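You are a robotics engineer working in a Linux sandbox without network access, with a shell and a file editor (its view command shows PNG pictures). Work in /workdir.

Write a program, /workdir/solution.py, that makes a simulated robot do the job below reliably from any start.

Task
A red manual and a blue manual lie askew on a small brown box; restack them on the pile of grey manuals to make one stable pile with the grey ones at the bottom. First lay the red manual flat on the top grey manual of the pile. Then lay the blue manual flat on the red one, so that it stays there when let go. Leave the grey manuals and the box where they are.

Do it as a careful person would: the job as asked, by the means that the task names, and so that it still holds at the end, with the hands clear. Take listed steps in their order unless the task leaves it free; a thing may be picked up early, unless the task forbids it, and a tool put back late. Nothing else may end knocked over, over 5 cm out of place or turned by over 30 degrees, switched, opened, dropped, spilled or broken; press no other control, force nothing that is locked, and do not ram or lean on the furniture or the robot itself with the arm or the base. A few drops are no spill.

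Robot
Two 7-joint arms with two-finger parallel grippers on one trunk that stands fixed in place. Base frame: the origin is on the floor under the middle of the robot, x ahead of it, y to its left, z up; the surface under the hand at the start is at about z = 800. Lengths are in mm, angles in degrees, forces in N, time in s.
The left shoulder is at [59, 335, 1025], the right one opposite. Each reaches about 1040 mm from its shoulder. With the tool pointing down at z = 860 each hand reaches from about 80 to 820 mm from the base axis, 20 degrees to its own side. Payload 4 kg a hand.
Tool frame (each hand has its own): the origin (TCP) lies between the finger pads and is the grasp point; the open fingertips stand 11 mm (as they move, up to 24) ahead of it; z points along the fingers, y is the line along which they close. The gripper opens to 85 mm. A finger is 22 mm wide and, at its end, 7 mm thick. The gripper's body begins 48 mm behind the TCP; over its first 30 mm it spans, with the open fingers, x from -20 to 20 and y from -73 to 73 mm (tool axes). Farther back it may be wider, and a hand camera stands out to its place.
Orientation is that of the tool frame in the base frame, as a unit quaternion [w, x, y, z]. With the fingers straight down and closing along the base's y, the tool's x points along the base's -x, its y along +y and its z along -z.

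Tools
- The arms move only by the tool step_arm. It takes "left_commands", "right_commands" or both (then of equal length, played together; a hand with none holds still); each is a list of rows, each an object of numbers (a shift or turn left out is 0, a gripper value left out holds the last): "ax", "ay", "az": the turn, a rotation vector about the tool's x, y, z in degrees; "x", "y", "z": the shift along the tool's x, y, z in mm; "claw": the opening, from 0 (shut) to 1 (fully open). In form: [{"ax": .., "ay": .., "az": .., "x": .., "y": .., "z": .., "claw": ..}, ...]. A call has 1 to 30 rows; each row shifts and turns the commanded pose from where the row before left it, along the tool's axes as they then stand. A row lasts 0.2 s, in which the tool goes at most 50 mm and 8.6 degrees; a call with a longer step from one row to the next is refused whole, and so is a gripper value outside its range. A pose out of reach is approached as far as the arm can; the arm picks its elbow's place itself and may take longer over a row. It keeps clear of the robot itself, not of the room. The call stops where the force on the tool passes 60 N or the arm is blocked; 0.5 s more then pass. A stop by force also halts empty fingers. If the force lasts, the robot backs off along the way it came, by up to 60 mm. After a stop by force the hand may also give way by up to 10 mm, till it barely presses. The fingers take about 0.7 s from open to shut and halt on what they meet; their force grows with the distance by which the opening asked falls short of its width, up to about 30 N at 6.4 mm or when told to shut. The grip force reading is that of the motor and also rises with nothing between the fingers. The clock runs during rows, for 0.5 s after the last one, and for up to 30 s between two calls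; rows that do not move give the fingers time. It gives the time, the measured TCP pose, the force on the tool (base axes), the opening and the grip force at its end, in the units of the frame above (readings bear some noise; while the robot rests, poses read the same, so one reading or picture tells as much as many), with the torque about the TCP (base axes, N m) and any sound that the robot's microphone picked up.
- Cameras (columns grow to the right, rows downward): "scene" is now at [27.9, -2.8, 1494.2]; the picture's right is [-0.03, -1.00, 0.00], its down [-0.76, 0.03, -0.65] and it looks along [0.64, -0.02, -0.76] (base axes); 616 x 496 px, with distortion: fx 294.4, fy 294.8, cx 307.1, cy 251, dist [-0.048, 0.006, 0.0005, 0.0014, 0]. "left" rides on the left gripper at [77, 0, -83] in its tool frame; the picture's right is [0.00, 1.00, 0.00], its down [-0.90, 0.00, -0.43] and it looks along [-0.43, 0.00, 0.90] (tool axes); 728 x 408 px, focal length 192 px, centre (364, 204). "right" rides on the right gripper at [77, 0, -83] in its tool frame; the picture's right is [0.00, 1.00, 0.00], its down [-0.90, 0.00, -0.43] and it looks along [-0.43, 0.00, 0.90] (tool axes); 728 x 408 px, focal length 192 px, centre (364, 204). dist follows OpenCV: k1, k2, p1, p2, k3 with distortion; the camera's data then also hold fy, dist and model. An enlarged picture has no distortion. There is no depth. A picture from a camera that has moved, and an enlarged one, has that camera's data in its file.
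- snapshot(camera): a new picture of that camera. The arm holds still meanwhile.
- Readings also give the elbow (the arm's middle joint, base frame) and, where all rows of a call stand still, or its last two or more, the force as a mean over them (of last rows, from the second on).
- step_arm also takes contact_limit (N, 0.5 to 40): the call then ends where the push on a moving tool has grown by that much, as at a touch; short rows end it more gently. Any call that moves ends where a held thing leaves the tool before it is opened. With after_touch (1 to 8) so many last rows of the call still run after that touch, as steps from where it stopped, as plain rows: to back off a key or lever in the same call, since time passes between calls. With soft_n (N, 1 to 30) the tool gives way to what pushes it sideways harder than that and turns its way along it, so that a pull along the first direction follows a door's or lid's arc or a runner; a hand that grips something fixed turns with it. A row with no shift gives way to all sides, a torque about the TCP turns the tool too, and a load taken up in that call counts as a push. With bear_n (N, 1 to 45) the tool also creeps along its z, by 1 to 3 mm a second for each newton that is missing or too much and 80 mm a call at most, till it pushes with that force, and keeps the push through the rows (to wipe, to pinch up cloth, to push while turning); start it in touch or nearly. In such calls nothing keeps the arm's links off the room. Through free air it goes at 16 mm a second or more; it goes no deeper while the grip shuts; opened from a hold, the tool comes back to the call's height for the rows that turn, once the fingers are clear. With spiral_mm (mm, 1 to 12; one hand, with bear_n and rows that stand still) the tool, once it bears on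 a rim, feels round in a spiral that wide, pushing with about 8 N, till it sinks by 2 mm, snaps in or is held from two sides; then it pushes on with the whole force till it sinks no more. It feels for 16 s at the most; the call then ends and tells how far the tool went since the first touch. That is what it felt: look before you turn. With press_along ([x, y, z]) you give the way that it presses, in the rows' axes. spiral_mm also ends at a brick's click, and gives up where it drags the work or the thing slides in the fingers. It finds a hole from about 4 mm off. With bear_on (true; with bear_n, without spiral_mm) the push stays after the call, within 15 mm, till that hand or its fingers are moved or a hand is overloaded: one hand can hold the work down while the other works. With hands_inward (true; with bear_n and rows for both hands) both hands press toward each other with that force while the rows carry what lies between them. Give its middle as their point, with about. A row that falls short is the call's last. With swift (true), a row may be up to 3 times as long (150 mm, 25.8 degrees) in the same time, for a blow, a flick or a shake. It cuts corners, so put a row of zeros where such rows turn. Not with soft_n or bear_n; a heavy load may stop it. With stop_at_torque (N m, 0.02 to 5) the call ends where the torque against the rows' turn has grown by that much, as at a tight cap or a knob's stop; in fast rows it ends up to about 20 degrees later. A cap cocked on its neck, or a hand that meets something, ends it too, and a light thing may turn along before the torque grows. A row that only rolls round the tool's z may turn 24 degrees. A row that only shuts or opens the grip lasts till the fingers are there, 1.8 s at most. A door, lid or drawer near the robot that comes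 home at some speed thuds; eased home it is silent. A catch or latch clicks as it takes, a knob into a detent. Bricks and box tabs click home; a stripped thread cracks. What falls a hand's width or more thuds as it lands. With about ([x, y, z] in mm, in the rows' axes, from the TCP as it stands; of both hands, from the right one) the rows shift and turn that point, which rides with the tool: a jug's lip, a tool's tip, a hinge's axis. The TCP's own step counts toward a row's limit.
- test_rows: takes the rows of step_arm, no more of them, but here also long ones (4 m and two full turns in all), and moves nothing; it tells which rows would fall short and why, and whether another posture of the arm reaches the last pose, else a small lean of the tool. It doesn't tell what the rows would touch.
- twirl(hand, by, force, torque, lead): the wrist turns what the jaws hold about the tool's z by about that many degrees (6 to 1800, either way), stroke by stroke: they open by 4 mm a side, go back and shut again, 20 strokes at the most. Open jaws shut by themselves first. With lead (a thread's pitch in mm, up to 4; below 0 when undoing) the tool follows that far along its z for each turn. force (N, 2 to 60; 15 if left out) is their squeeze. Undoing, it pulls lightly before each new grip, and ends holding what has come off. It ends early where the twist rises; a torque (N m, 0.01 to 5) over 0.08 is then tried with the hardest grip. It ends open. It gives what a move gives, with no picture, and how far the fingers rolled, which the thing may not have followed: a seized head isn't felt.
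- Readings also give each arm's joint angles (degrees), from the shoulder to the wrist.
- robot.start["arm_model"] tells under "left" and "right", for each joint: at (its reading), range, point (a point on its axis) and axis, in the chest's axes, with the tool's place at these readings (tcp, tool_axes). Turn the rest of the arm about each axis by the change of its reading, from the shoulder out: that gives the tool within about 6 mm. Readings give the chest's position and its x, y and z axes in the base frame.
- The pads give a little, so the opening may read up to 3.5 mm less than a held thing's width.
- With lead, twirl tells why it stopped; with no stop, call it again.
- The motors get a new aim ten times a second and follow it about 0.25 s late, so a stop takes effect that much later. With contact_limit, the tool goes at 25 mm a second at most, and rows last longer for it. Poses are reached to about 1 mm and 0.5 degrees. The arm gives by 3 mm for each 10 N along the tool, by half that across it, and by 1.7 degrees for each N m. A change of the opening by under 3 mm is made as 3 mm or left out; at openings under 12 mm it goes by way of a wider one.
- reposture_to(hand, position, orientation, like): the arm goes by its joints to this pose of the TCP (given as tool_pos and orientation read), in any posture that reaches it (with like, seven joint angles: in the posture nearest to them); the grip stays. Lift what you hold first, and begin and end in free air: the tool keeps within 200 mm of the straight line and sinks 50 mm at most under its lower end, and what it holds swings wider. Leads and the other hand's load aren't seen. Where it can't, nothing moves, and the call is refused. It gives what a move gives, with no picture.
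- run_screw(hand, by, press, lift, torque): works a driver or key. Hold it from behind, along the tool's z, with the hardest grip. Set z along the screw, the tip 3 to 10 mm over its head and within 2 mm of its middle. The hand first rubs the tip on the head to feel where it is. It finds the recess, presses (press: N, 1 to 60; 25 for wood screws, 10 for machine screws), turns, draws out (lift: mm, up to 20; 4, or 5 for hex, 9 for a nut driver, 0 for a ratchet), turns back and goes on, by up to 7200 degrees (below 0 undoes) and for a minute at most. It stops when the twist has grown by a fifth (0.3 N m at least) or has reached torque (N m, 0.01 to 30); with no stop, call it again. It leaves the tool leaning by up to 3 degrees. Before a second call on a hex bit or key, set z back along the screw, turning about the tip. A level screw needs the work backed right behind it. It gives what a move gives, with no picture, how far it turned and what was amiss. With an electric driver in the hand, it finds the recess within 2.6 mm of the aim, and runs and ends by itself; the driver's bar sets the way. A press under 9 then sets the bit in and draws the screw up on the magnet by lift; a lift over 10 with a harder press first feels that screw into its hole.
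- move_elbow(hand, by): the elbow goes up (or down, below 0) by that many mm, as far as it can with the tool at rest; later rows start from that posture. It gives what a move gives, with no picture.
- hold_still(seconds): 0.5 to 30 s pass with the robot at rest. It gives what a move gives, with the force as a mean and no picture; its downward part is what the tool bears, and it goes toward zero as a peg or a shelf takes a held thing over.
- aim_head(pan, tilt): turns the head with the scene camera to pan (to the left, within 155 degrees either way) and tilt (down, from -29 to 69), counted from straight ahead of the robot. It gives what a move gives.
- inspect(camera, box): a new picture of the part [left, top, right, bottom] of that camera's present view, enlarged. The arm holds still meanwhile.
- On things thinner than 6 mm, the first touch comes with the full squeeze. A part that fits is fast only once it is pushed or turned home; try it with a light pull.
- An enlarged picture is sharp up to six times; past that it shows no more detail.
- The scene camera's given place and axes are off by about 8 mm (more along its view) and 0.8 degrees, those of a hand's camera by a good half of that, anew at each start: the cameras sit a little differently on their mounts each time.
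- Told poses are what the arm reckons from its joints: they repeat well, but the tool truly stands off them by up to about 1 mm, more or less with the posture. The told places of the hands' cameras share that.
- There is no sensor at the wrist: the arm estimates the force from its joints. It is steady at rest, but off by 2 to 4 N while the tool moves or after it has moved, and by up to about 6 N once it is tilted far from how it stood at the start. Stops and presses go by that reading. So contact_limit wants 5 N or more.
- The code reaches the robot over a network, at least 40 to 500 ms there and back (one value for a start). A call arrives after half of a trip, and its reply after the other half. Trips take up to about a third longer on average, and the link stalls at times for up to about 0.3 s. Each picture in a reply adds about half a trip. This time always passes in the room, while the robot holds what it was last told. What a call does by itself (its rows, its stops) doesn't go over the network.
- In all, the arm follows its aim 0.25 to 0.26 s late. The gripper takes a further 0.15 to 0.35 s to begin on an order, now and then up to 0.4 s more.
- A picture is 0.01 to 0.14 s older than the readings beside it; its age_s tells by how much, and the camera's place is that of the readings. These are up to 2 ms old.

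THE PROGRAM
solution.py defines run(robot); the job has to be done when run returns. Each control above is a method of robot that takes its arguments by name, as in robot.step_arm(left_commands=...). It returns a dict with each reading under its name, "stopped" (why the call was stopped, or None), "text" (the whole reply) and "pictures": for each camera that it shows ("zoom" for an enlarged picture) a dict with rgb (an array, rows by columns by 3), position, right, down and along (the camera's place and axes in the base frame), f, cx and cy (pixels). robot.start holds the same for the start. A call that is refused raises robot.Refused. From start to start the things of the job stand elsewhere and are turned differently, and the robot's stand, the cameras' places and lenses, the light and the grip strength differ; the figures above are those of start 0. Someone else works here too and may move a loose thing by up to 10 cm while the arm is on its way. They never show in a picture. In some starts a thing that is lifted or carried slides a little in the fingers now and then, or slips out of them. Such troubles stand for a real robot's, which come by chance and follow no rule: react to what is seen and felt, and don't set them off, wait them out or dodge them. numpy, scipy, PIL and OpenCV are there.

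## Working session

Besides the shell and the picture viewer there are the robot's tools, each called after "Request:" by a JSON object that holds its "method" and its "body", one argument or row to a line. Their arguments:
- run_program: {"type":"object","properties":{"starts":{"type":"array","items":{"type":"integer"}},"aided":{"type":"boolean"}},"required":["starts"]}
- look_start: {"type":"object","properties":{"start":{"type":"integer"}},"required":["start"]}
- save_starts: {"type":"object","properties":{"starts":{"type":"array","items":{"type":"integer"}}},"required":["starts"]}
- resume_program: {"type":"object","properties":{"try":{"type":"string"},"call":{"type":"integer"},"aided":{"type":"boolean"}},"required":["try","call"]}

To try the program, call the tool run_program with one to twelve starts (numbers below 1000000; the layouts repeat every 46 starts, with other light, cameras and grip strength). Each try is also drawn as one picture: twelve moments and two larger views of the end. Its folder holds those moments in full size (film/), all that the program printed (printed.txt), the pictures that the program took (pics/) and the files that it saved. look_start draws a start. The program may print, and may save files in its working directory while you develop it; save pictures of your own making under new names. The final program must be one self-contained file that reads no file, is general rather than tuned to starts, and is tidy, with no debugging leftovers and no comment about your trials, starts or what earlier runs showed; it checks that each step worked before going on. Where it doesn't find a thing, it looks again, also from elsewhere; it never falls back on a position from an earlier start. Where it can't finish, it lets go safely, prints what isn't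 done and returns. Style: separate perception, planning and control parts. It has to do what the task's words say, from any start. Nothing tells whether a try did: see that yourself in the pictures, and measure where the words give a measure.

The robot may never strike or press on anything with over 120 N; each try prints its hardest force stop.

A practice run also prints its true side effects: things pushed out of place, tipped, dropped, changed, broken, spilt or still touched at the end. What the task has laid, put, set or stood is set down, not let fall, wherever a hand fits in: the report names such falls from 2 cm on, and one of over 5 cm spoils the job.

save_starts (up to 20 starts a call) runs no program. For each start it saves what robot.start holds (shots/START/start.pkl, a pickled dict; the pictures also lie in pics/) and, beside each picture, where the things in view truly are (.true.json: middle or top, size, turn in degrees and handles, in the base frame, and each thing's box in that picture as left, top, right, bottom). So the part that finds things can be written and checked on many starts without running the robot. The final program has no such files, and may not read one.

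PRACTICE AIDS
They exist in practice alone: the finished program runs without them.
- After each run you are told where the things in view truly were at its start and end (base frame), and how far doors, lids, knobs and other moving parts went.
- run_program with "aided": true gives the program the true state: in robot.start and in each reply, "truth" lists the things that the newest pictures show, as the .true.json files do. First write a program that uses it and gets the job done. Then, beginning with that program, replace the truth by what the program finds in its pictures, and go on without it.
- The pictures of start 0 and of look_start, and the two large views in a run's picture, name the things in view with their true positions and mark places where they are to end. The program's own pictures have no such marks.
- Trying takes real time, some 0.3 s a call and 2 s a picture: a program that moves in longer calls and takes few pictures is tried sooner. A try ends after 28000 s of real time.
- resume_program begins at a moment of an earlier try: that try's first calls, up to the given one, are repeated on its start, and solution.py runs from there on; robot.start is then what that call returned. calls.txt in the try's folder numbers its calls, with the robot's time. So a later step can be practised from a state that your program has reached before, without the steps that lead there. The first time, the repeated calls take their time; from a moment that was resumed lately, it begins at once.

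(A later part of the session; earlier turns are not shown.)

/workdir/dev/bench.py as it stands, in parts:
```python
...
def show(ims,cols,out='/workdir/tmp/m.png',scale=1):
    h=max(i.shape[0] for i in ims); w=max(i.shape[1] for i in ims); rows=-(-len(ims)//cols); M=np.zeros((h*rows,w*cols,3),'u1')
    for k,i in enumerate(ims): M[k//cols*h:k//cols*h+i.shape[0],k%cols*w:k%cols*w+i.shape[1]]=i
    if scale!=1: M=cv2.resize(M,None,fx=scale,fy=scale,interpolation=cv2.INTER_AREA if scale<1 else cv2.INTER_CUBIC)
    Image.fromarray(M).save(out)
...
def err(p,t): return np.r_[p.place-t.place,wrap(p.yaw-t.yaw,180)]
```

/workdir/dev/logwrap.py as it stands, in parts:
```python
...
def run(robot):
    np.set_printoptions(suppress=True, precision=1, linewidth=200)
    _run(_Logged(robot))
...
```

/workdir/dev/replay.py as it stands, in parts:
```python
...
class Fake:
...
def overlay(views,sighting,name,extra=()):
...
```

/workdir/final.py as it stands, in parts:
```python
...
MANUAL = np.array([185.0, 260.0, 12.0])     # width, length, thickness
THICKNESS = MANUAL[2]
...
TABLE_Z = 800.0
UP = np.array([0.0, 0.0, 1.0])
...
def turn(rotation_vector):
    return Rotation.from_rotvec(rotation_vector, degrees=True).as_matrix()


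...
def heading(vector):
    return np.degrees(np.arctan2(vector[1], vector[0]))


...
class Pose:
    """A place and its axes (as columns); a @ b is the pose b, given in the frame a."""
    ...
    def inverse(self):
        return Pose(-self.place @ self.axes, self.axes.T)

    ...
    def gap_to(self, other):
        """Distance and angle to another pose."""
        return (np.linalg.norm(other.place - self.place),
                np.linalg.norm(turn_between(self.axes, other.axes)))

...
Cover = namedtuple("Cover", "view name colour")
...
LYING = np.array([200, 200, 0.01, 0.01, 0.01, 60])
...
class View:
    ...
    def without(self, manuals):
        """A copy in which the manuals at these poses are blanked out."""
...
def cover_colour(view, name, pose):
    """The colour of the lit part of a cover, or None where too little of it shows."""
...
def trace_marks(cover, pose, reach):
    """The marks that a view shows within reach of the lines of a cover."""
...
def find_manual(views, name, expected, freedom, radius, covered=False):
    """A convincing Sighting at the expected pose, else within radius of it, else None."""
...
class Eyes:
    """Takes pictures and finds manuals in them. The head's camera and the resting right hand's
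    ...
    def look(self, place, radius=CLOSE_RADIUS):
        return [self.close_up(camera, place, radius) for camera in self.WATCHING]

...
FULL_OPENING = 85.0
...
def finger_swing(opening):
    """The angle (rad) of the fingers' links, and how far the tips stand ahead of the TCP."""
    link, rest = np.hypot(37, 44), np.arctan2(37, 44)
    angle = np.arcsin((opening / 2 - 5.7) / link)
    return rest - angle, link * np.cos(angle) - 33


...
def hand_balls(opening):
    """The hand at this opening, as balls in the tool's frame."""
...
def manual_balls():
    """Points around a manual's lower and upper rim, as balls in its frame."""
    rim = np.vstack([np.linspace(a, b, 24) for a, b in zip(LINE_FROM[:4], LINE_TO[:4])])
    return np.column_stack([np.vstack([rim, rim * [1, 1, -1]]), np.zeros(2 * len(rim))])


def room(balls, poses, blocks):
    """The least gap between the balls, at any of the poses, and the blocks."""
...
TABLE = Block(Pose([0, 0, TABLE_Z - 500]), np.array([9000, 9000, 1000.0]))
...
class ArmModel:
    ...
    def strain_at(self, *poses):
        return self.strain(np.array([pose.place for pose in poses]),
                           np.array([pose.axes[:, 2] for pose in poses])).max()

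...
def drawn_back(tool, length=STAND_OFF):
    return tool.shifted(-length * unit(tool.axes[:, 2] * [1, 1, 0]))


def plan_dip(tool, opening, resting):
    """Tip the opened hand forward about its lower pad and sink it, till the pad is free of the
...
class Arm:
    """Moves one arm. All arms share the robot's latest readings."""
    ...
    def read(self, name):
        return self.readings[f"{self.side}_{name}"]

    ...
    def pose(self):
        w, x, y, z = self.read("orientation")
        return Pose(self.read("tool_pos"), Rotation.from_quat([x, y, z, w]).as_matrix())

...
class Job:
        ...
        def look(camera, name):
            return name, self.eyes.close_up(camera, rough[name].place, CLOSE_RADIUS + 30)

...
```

View /workdir/runs/009_start5/film.png

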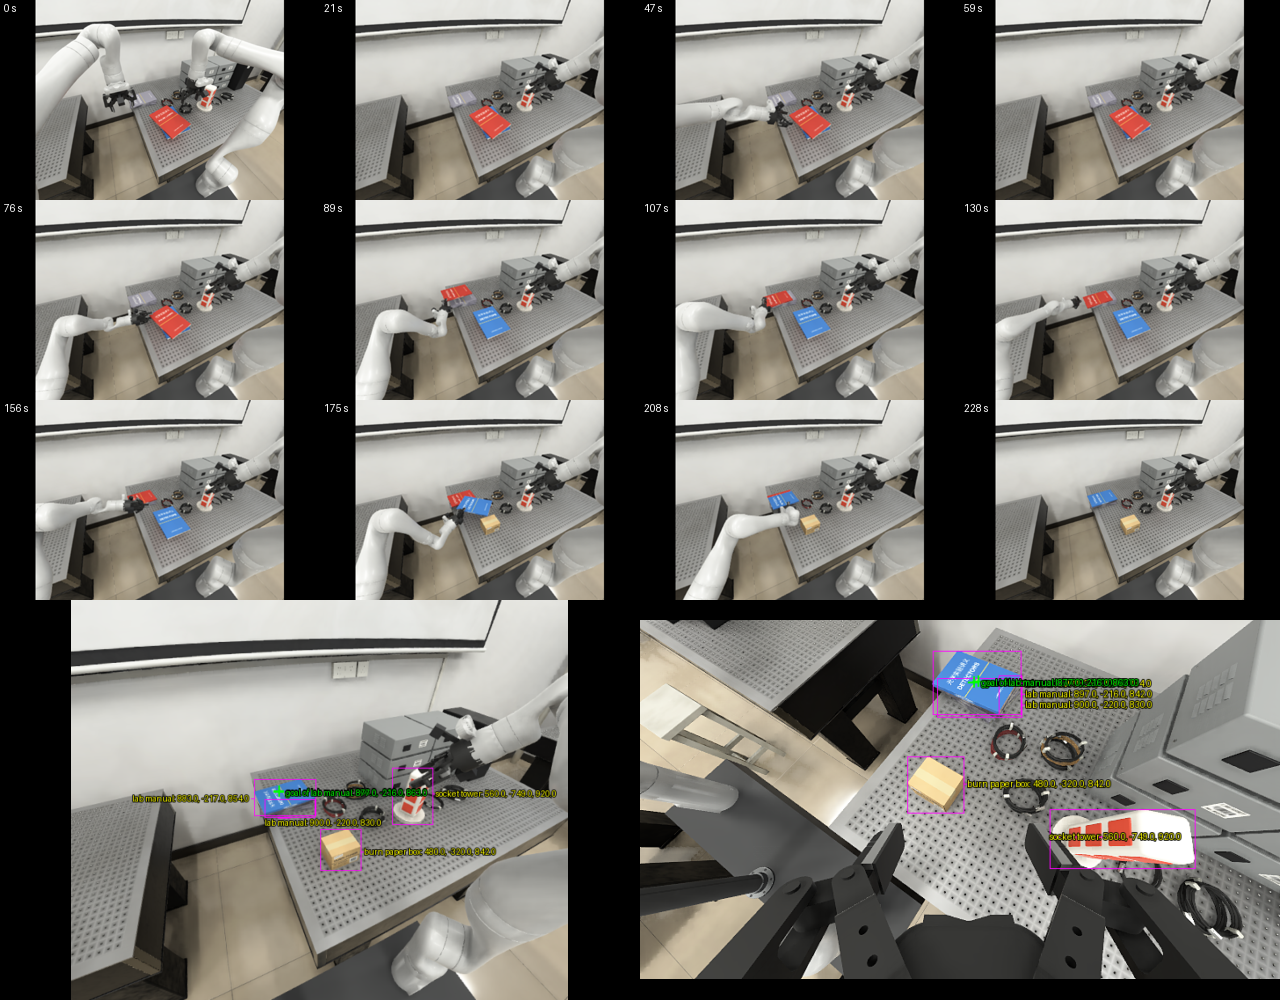

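```bash
cd /workdir && cat > tmp/a.py <<'EOF'
exec(open('/workdir/dev/replay.py').read())
ims=[]
_lc=Eyes.locate_covered
def lc(self,name,expected,above,views=None):
    views=views or self.look(expected.place)
    vs=[v.without(above) for v in views]
    s=find_manual(vs,name,expected,LYING,110,covered=True)
    covers=[Cover(v,name,cover_colour(v,name,expected)) for v in vs]; covers=[c for c in covers if c.colour is not None]
    old=[np.bincount(trace_marks(c,expected,2.5).lines,minlength=5) for c in covers]
    print(r.i,name,s and err(s.pose,expected),'new',s and [np.bincount(m.lines,minlength=5) for m in s.marks],'old',old)
    if s and name!='blue' and s.pose.gap_to(expected)[0]>4: ims.extend(overlay(vs,s,name))
    return s and s.pose
Eyes.locate_covered=lc
Arm.check_arrival=lambda *a:None
import builtins
for d in sys.argv[1:]:
    r=Fake('/workdir/runs/'+d); print(d)
    try: run(r)
    except End as e: print('end',e)
show(ims[:10],4,scale=0.65)
EOF
python3 tmp/a.py 009_start5 009_start9 009_start4 2>&1 | sed 's/array//g'
```

```text
009_start5
27 blue [ -0.1  -9.7  -0.  -14.8] new [([ 0, 17,  5,  0,  0]), ([13, 17,  8,  3,  0])] old []
48 grey [ 0.1  0.1  0.  -0. ] new [([33, 47, 36,  0,  6]), ([39, 47, 19,  5, 26])] old [([33, 47, 41,  0,  6]), ([44, 47, 19,  5, 27])]
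51 grey [-0.4 -0.3  0.   0.1] new [([26,  0, 25, 43, 23]), ([32, 13, 24, 41, 24])] old [([26,  0, 26, 46, 23]), ([37, 13, 23, 44, 23])]
54 grey [-0.5  0.2  0.   0.1] new [([47,  5,  0, 31,  4]), ([38,  7,  4, 27,  5])] old [([47,  5,  0, 31,  4]), ([40,  7,  4, 34,  4])]
69 grey [-9.6 -0.6  0.   0.1] new [([47,  0,  0, 27,  0]), ([38,  0,  0, 27,  0])] old [([48,  6,  0,  7,  0]), ([36,  7,  0,  7,  0])]
109 red [-11.5  -0.6  -0.    0.1] new [([ 8,  0, 10, 30,  3]), ([17,  0,  0, 21,  2])] old [([ 7,  0, 22, 20,  3]), ([20,  0,  0, 29,  0])]
112 red None new None old [([0, 0, 0, 0, 0]), ([0, 0, 0, 0, 0])]
125 red None new None old [([3, 0, 3, 0, 3]), ([3, 0, 3, 0, 3])]
Done: the red manual lies on the grey pile and the blue one on the red.
009_start9
27 blue [  6.7  -7.1  -0.  -15.1] new [([18, 14,  5,  9,  0]), ([16, 24,  8,  3,  0])] old []
51 grey [-2.3 -2.4 -0.   0.1] new [([10,  0,  2, 43, 30]), ([46,  9, 29, 41, 32])] old [([29,  0,  6,  0, 30]), ([48,  0, 31,  0, 31])]
54 grey [-0.7 -0.3 -0.   0.2] new [([37,  4,  0, 17,  0]), ([47,  8,  0, 16,  4])] old [([48,  5,  0, 14,  0]), ([48,  8,  0, 21,  4])]
69 grey [ 0.3  0.4 -0.  -0.2] new [([40,  7,  0,  8,  0]), ([46,  9,  0,  9,  0])] old [([48,  7,  0,  8,  0]), ([48,  9,  0,  9,  0])]
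109 red [ -6.9 -16.3   0.    0.1] new [([ 0,  0, 45, 18,  0]), ([ 0,  0,  0, 28,  8])] old [([ 6,  0, 46, 12,  6]), ([ 6,  0,  0, 16,  7])]
112 red [-5.2  4.5  0.   0.1] new [([ 0,  0, 33, 19,  0]), ([ 0,  0,  0, 24,  0])] old [([ 0,  0,  0, 18,  0]), ([ 0,  0,  0, 25,  0])]
125 red None new None old []
Done: the red manual lies on the grey pile and the blue one on the red.
009_start4
27 blue [  7.  -7.  -0. -15.] new [([17, 14,  4,  9,  0]), ([13, 25,  9,  3,  0])] old []
48 grey [-0.5 -0.6 -0.   0. ] new [([ 0, 13,  7, 14, 20]), ([ 0,  8, 17,  0,  3])] old [([ 0, 13,  9, 14, 19]), ([ 0,  8, 15,  3,  3])]
52 grey [-0.   0.1 -0.   0. ] new [([ 5,  0,  0, 10,  0]), ([45,  9,  9,  4,  0])] old [([ 5,  0,  0, 10,  0]), ([47,  9, 11,  4,  0])]
55 grey [ 0.  0. -0.  0.] new [([23,  0,  0,  0,  0]), ([46,  7,  4,  4,  0])] old [([23,  0,  0,  0,  0]), ([47,  7,  4,  4,  0])]
70 grey None new None old [([35,  5,  0,  0,  0]), ([48,  8,  0,  0,  0])]
108 red [-0.5 -0.8 -0.   0.2] new [([ 0,  6, 18,  8,  0]), ([ 0, 11, 21,  0,  0])] old [([ 0,  6, 18,  8,  0]), ([ 0, 11, 22,  0,  0])]
111 red [-0.3  0.1 -0.  -0.1] new [([26,  0, 46, 41, 28]), ([45, 10, 18, 39, 17])] old [([26,  0, 48, 45, 28]), ([46, 10, 18, 36, 17])]
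114 red [-3.8 -4.7 -0.  -0.2] new [([47,  0,  0,  1,  0]), ([45,  0,  0, 24,  0])] old [([48,  0,  0,  4,  0]), ([46,  6,  0,  6,  0])]
127 red [ 4.2  4.9 -0.   0. ] new [([48,  4,  0,  4,  0]), ([48,  6,  0,  6,  0])] old [([47,  0,  0,  5,  0]), ([48,  0,  0,  5,  0])]
Done: the red manual lies on the grey pile and the blue one on the red.
```

View /workdir/tmp/m.png

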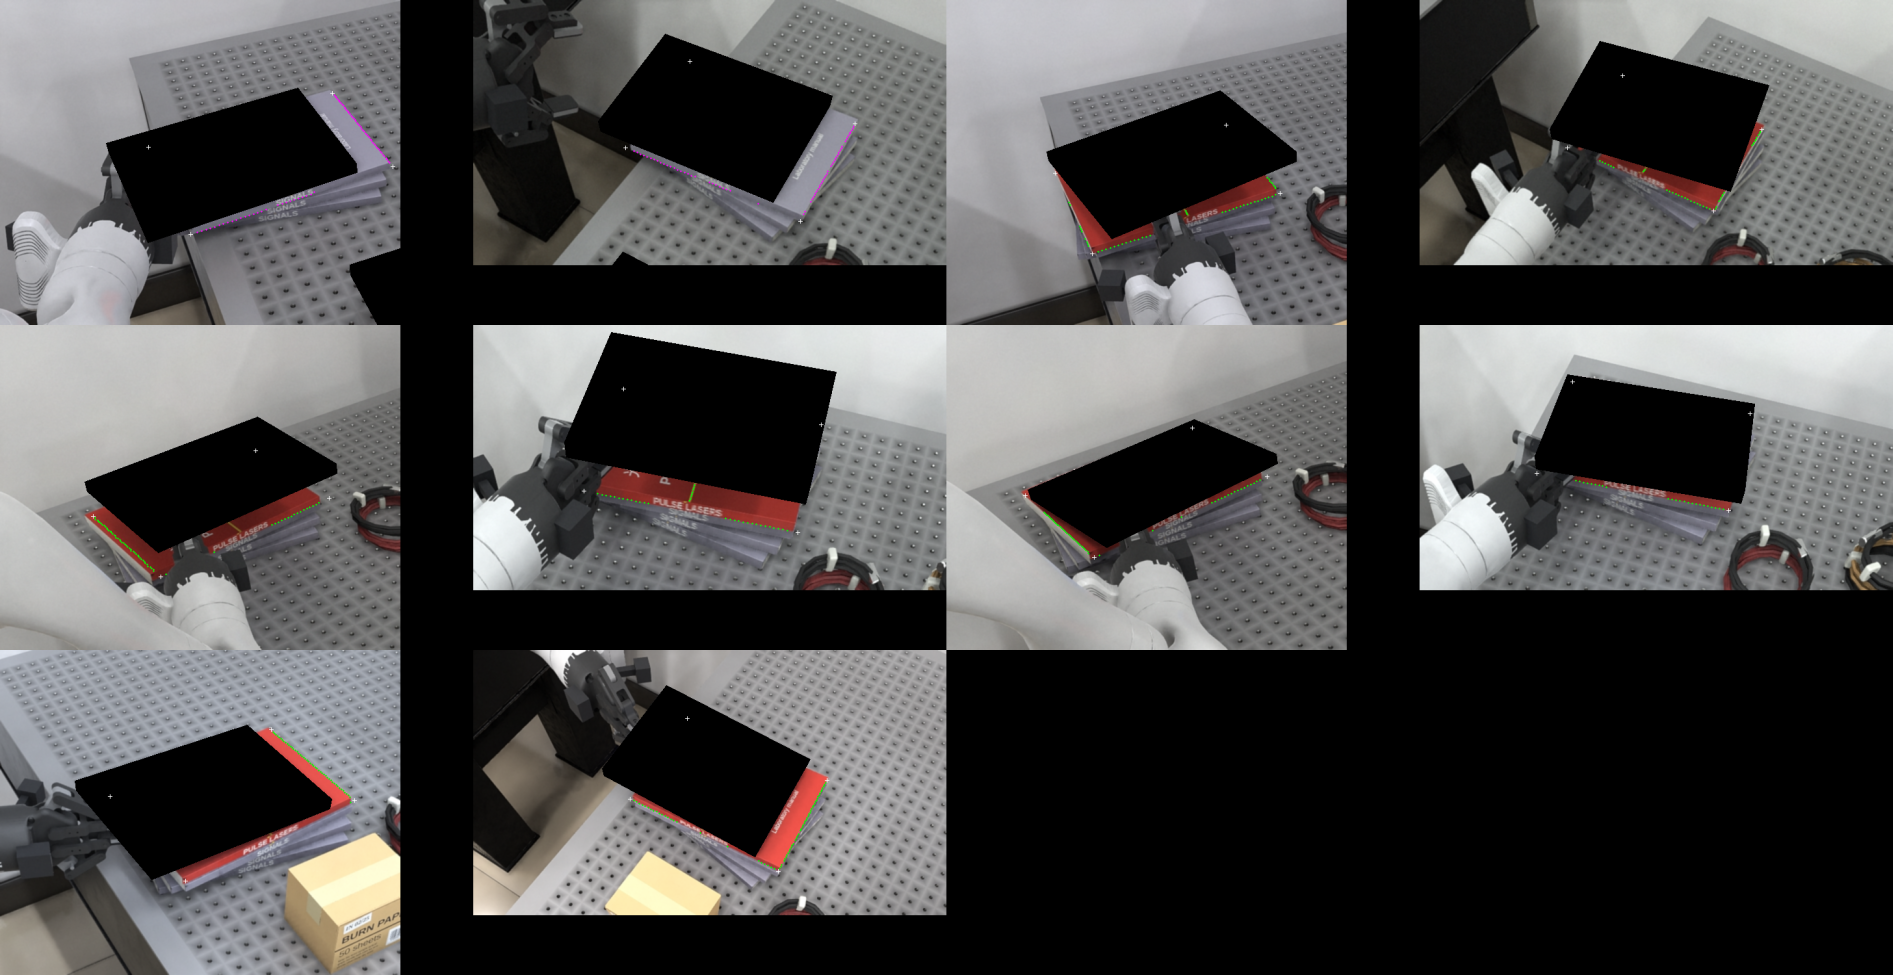

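```bash
cd /workdir && sed -n "/== pinch \['blue/,\$p" runs/009_start10/brief.txt | cut -c1-130 | grep -v 'inspec' | head -62
```

```text
== pinch ['blue']
#88 step_a l t136.6 p[705,476,1050] F[-1,1,-2] w0.0/21.7 q[-35,39,2,79,111,-66,-160] e1352  
#89 repost l t139.1 p[599,282,1030] F[-2,2,1] w0.0/22.4 q[-29,44,0,97,102,-87,-129] e1328  
#90 step_a l t140.4 p[599,282,1030] F[-2,2,1] w44.0/0.1 q[-29,44,0,96,103,-87,-129] e1327  
   -> locate blue [635.9,112.3,890.2]-45.1/0.1 err [-0.1 -0.7 -0.8 -0.1]
#93 step_a l t143.2 p[599,283,890] F[-3,2,1] w44.0/0.0 q[-32,67,-3,93,100,-90,-109] e1187  
   -> locate blue [635.8,112.3,890.2]-45.1/0.1 err [-0.2 -0.7 -0.8 -0.1]
#96 step_a l t148.1 p[622,222,892] F[-3,4,0] w44.0/0.2 q[-26,67,-6,95,94,-85,-108] e1189  
#97 step_a l t149.9 p[622,222,892] F[-3,2,0] w11.8/26.3 q[-26,67,-6,95,94,-85,-109] e1189  
== carry ['red']
#98 step_a l t151.5 p[622,221,913] F[-2,3,-4] w11.8/26.8 q[-26,64,-7,96,94,-85,-110] e1206  
   -> locate blue [636.4,111.9,911.1]-45.1/0.8 err [-0.6 -1.1 -0.9 -0.1]
   -> locate red [835.2,356.8,840.0]49.6/0.1 err [ 0.2 -0.2 -2.  -0.4]
== stand_clear []
#103 step_a l t153.4 p[622,222,913] F[-1,3,-3] w11.8/26.9 q[-26,65,-7,96,94,-85,-110] e1206  
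#104 step_a l t155.4 p[622,222,892] F[-3,1,-2] w11.8/27.2 q[-26,67,-7,94,94,-85,-109] e1188  
#105 step_a l t156.7 p[622,222,891] F[-2,2,0] w44.8/0.1 q[-26,68,-7,94,94,-85,-108] e1187  
#106 step_a l t161.2 p[598,282,891] F[-2,2,0] w44.8/0.0 q[-31,67,-3,94,100,-91,-109] e1187  
#107 step_a l t163.7 p[598,282,1050] F[-3,3,0] w44.8/0.0 q[-32,48,-4,97,99,-92,-125] e1307  
#108 repost l t168.5 p[480,560,1060] F[-1,1,-1] w44.8/0.0 q[-63,18,1,120,100,-65,-46] e1425  
   -> locate blue [635.9,112.1,890.3]-45.1/0.1 err [-0.1 -0.9 -0.7 -0.1]
   -> locate red [835.0,356.6,840.1]49.5/0.2 err [ 0.  -0.4 -1.9 -0.5]
== pinch ['blue']
#113 repost l t181.7 p[599,282,1030] F[0,3,-1] w44.8/0.0 q[-29,44,0,97,103,-87,-129] e1328  
#114 step_a l t182.4 p[599,282,1030] F[0,2,-1] w44.8/0.0 q[-29,44,0,97,103,-87,-129] e1328  
   -> locate blue [635.8,112.1,890.2]-45.1/0.1 err [-0.2 -0.9 -0.8 -0.1]
#117 step_a l t185.2 p[598,282,891] F[-4,1,-1] w44.8/0.0 q[-32,68,-4,93,100,-90,-110] e1186  
   -> locate blue [635.8,112.1,890.2]-45.1/0.1 err [-0.2 -0.9 -0.8 -0.1]
#120 step_a l t189.9 p[621,222,893] F[-4,1,-1] w44.8/0.1 q[-26,67,-6,95,94,-85,-109] e1188  
#121 step_a l t191.6 p[621,222,892] F[-4,1,0] w11.8/26.9 q[-26,67,-6,95,94,-85,-109] e1189  
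== carry ['red']
#122 step_a l t193.2 p[622,222,913] F[-4,2,-3] w11.8/27.0 q[-26,65,-7,96,94,-85,-110] e1205  
   -> locate blue [636.6,112.3,911.8]-45.1/0.6 err [-0.4 -0.7 -1.2 -0.1]
   -> locate red [835.2,356.7,840.1]49.6/0.2 err [ 0.2 -0.3 -1.9 -0.4]
== stand_clear []
#127 step_a l t195.1 p[621,222,914] F[-4,2,-3] w11.8/26.5 q[-26,64,-6,96,94,-86,-110] e1207  
#128 step_a l t197.1 p[622,222,891] F[-1,4,-2] w11.8/26.9 q[-26,68,-6,94,94,-86,-108] e1186  
#129 step_a l t198.5 p[622,222,891] F[-2,3,0] w44.8/0.0 q[-26,67,-6,94,94,-85,-109] e1188  
#130 step_a l t202.9 p[598,283,891] F[-4,1,1] w44.8/0.1 q[-32,67,-3,93,100,-90,-110] e1188  
#131 step_a l t205.5 p[597,284,1050] F[-4,2,0] w44.8/0.0 q[-33,48,-5,97,99,-92,-125] e1308  
#132 repost l t210.2 p[480,560,1060] F[0,2,-1] w44.8/0.1 q[-62,18,3,121,99,-66,-46] e1425  
   -> locate blue [636.1,112.4,890.2]-45.1/0.1 err [-0.9 -0.6 -0.8 -0.1]
   -> locate red [835.1,356.7,840.1]49.5/0.2 err [ 0.1 -0.3 -1.9 -0.5]
== pinch ['blue']
#137 repost l t223.2 p[599,282,1030] F[0,2,-2] w44.8/0.1 q[-29,44,-1,97,102,-87,-129] e1327  
#138 step_a l t224.0 p[599,283,1030] F[-1,2,-2] w44.8/0.0 q[-29,44,0,97,102,-87,-129] e1327  
   -> locate blue [636.1,112.4,890.2]-45.1/0.1 err [-0.9 -0.6 -0.8 -0.1]
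#141 step_a l t226.8 p[598,283,891] F[-2,2,2] w44.8/0.0 q[-32,67,-4,93,100,-90,-110] e1187  
   -> locate blue [636.0,112.4,890.2]-45.1/0.1 err [-1.  -0.6 -0.8 -0.1]
#144 step_a l t231.7 p[622,222,892] F[-2,2,0] w44.8/0.1 q[-26,67,-7,94,95,-85,-109] e1189  
#145 step_a l t233.5 p[623,222,892] F[-2,2,-1] w11.8/27.0 q[-26,67,-7,94,94,-85,-109] e1189  
== carry ['red']
#146 step_a l t235.1 p[622,223,913] F[-4,3,-4] w11.8/27.2 q[-26,65,-6,96,94,-86,-110] e1206  
   -> locate blue [635.7,112.9,911.6]-45.2/0.6 err [-0.3 -1.1 -0.4 -0.2]
   -> locate red [835.2,356.7,840.0]49.6/0.1 err [ 0.2 -0.3 -2.  -0.4]
== stand_clear []
#151 step_a l t236.9 p[622,222,913] F[-3,2,-6] w11.8/27.0 q[-26,65,-6,96,94,-86,-110] e1206  
#152 step_a l t238.9 p[622,222,891] F[-2,3,-3] w11.8/26.6 q[-26,68,-6,94,94,-86,-108] e1186  
#153 step_a l t240.2 p[622,222,891] F[-2,2,0] w44.8/0.0 q[-26,67,-6,94,94,-86,-108] e1187  
#154 step_a l t244.7 p[599,282,891] F[-3,1,-1] w44.8/0.1 q[-32,67,-3,93,100,-90,-109] e1187  
#155 step_a l t247.2 p[599,282,1050] F[-3,2,-2] w44.8/0.1 q[-32,48,-5,97,99,-92,-125] e1307  
#156 repost l t252.0 p[480,560,1060] F[0,1,-1] w44.8/0.0 q[-63,18,1,120,99,-65,-46] e1425  
```

```bash
cd /workdir && cat > tmp/a.py <<'EOF'
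exec(open('/workdir/dev/replay.py').read())
Arm.check_arrival=lambda *a:None
def explain(model, hold, goal, blocks):
    rise = max(8.0, TABLE_Z + 66 - (goal.place[2] - THICKNESS / 2))
    opening = min(THICKNESS + 2 * (rise + 2), FULL_OPENING)
    pull_back = finger_swing(THICKNESS)[1] - finger_swing(opening)[1]
    shut, opened, rim = hand_balls(THICKNESS), hand_balls(opening), manual_balls()
    others = [block for block in blocks if block.pose.place[2] > goal.place[2] - THICKNESS / 2]
    print('hold',hold.place,heading(hold.axes[:,2]))
    for overhang in np.arange(25, 81, 5.0):
        for axis in (1, 0):
            half = MANUAL[axis] / 2
            if half - overhang < 42 or abs(hold.place[axis]) < half - 45: continue
            outward = np.sign(hold.place[axis]) * np.eye(3)[axis]
            resting = goal @ Pose(overhang * outward)
            hinge = -half * outward - THICKNESS / 2 * UP
            slope = np.degrees(np.arcsin(rise / (2 * half)))
            touching = resting @ Pose(hinge, turn(slope * np.cross(outward, UP))) @ Pose(-hinge)
            touching = drawn_back(touching @ hold, -pull_back) @ hold.inverse()
            tool = touching @ hold
            dipped = plan_dip(tool, opening, resting)
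            way_out = [tool] + [drawn_back(dipped, length) for length in (0, 15, 30, 50)]
            print(overhang,axis,np.array([10*model.strain_at(tool, drawn_back(tool, 50)),room(shut, [tool], blocks),room(rim, [touching], others),room(opened, way_out, blocks),room(opened, [tool, dipped], [TABLE])]))
_pp=plan_pinch
def plan_pinch(model, manual, support, blocks):
    t=time.time(); o=_pp(model, manual, support, blocks); print('plan',time.time()-t); explain(model,o[0],o[1],blocks); return o
r=Fake('/workdir/runs/009_start10',until=103)
try: run(r)
except End as e: print('end',e)
EOF
python3 tmp/a.py; cat dev/tp2.py
```

```text
plan 0.5800108909606934
hold [-87.3 114.3   0. ] -18.0
25.0 1 [  0.7   5.5  96.4 -10.5   1.5]
25.0 0 [ 0.2  2.3 74.9 -5.9  7.6]
30.0 1 [ 1.   7.2 96.4 -6.1  1.5]
30.0 0 [ 0.3  1.9 70.  -5.7  7.6]
35.0 1 [ 1.5  9.2 96.6 -4.7  1.5]
35.0 0 [ 0.5  1.5 65.  -5.   7.6]
40.0 1 [ 2.1 12.  96.7 -3.   1.5]
40.0 0 [ 0.6  1.2 60.  -3.8  7.6]
45.0 1 [ 2.6 15.7 96.8  0.1  1.5]
45.0 0 [ 0.7  0.8 55.1 -1.7  7.6]
50.0 1 [ 3.1 19.5 96.9  0.7  1.5]
50.0 0 [ 0.8  0.5 50.2 -2.1  7.6]
55.0 1 [ 3.7 23.6 97.   5.7  1.5]
60.0 1 [ 4.2 27.8 97.2 10.7  1.5]
65.0 1 [ 4.7 32.1 97.2 15.7  1.5]
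70.0 1 [ 5.3 36.4 97.4 20.6  1.5]
75.0 1 [ 5.8 40.6 97.5 25.3  1.5]
80.0 1 [ 6.3 44.7 97.6 30.2  1.5]
plan 6.974364280700684
hold [-87.5  67.4   0. ] -24.0
25.0 0 [ 0.   1.6  inf -5.4 10.1]
30.0 0 [ 0.   2.2  inf -4.8 10.1]
35.0 0 [ 0.   6.7  inf -0.9 10.1]
40.0 0 [ 0.   8.8  inf -0.5 10.1]
45.0 0 [ 0.  12.3  inf  1.2 10.1]
50.0 0 [ 0.  10.7  inf  4.  10.1]
Starting over with the blue manual: it can't be let go as it is held
end 
from tp import *
for i in map(int,sys.argv[1:]):
    s=pickle.load(open(f'../shots/{i}/start.pkl','rb')); M=ArmModel(s,'left'); red,blue,grey=truth(i)
    b=[Block(blue,MANUAL),box_block(blue)]+pile_blocks(grey)
    r2=squared_on(grey,0); b2=[box_block(blue),Block(r2,MANUAL)]+pile_blocks(grey)
    for name,m,sup,B in (('red',red,grey,b),('blue',blue,r2,b2)):
        t=time.time(); p=plan_pinch(M,m,sup,B); t=time.time()-t
        if not p: print(i,name,'NONE',t); continue
        hold,goal=p; sd=plan_setdown(M,hold,goal,B); tool=m@hold; t2=sd.touching@hold
        path,st=plan_swing(M,hold,m.shifted(22*UP),sd.resting,B); pu=plan_push(M,sd.resting,goal,B); op=hand_balls(sd.opening)
        P,D,Lv=pinch_candidates(); k=np.argmin(np.linalg.norm(P-hold.place,axis=1)+np.linalg.norm(D-hold.axes[:,2],axis=1))
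        print(i,name,hold.place[:2],round(heading(hold.axes[:,2])),'lev %.1f'%Lv[k],'pick %d'%(heading(tool.axes[:,2])),'place %d'%(heading(t2.axes[:,2])),'over',goal.to_local(sd.resting.place)[:2],'bow %.0f %.1f z%.0f'%(path[12].gap_to(path[0].toward(path[-1],.5))[0],st,path[0].place[2]),'table %.1f %.1f'%(room(op,[t2],[TABLE]),room(op,[sd.dipped],[TABLE])),pu and 'push %d'%heading(pu.end.axes[:,2]),'t %.1f'%t)
```

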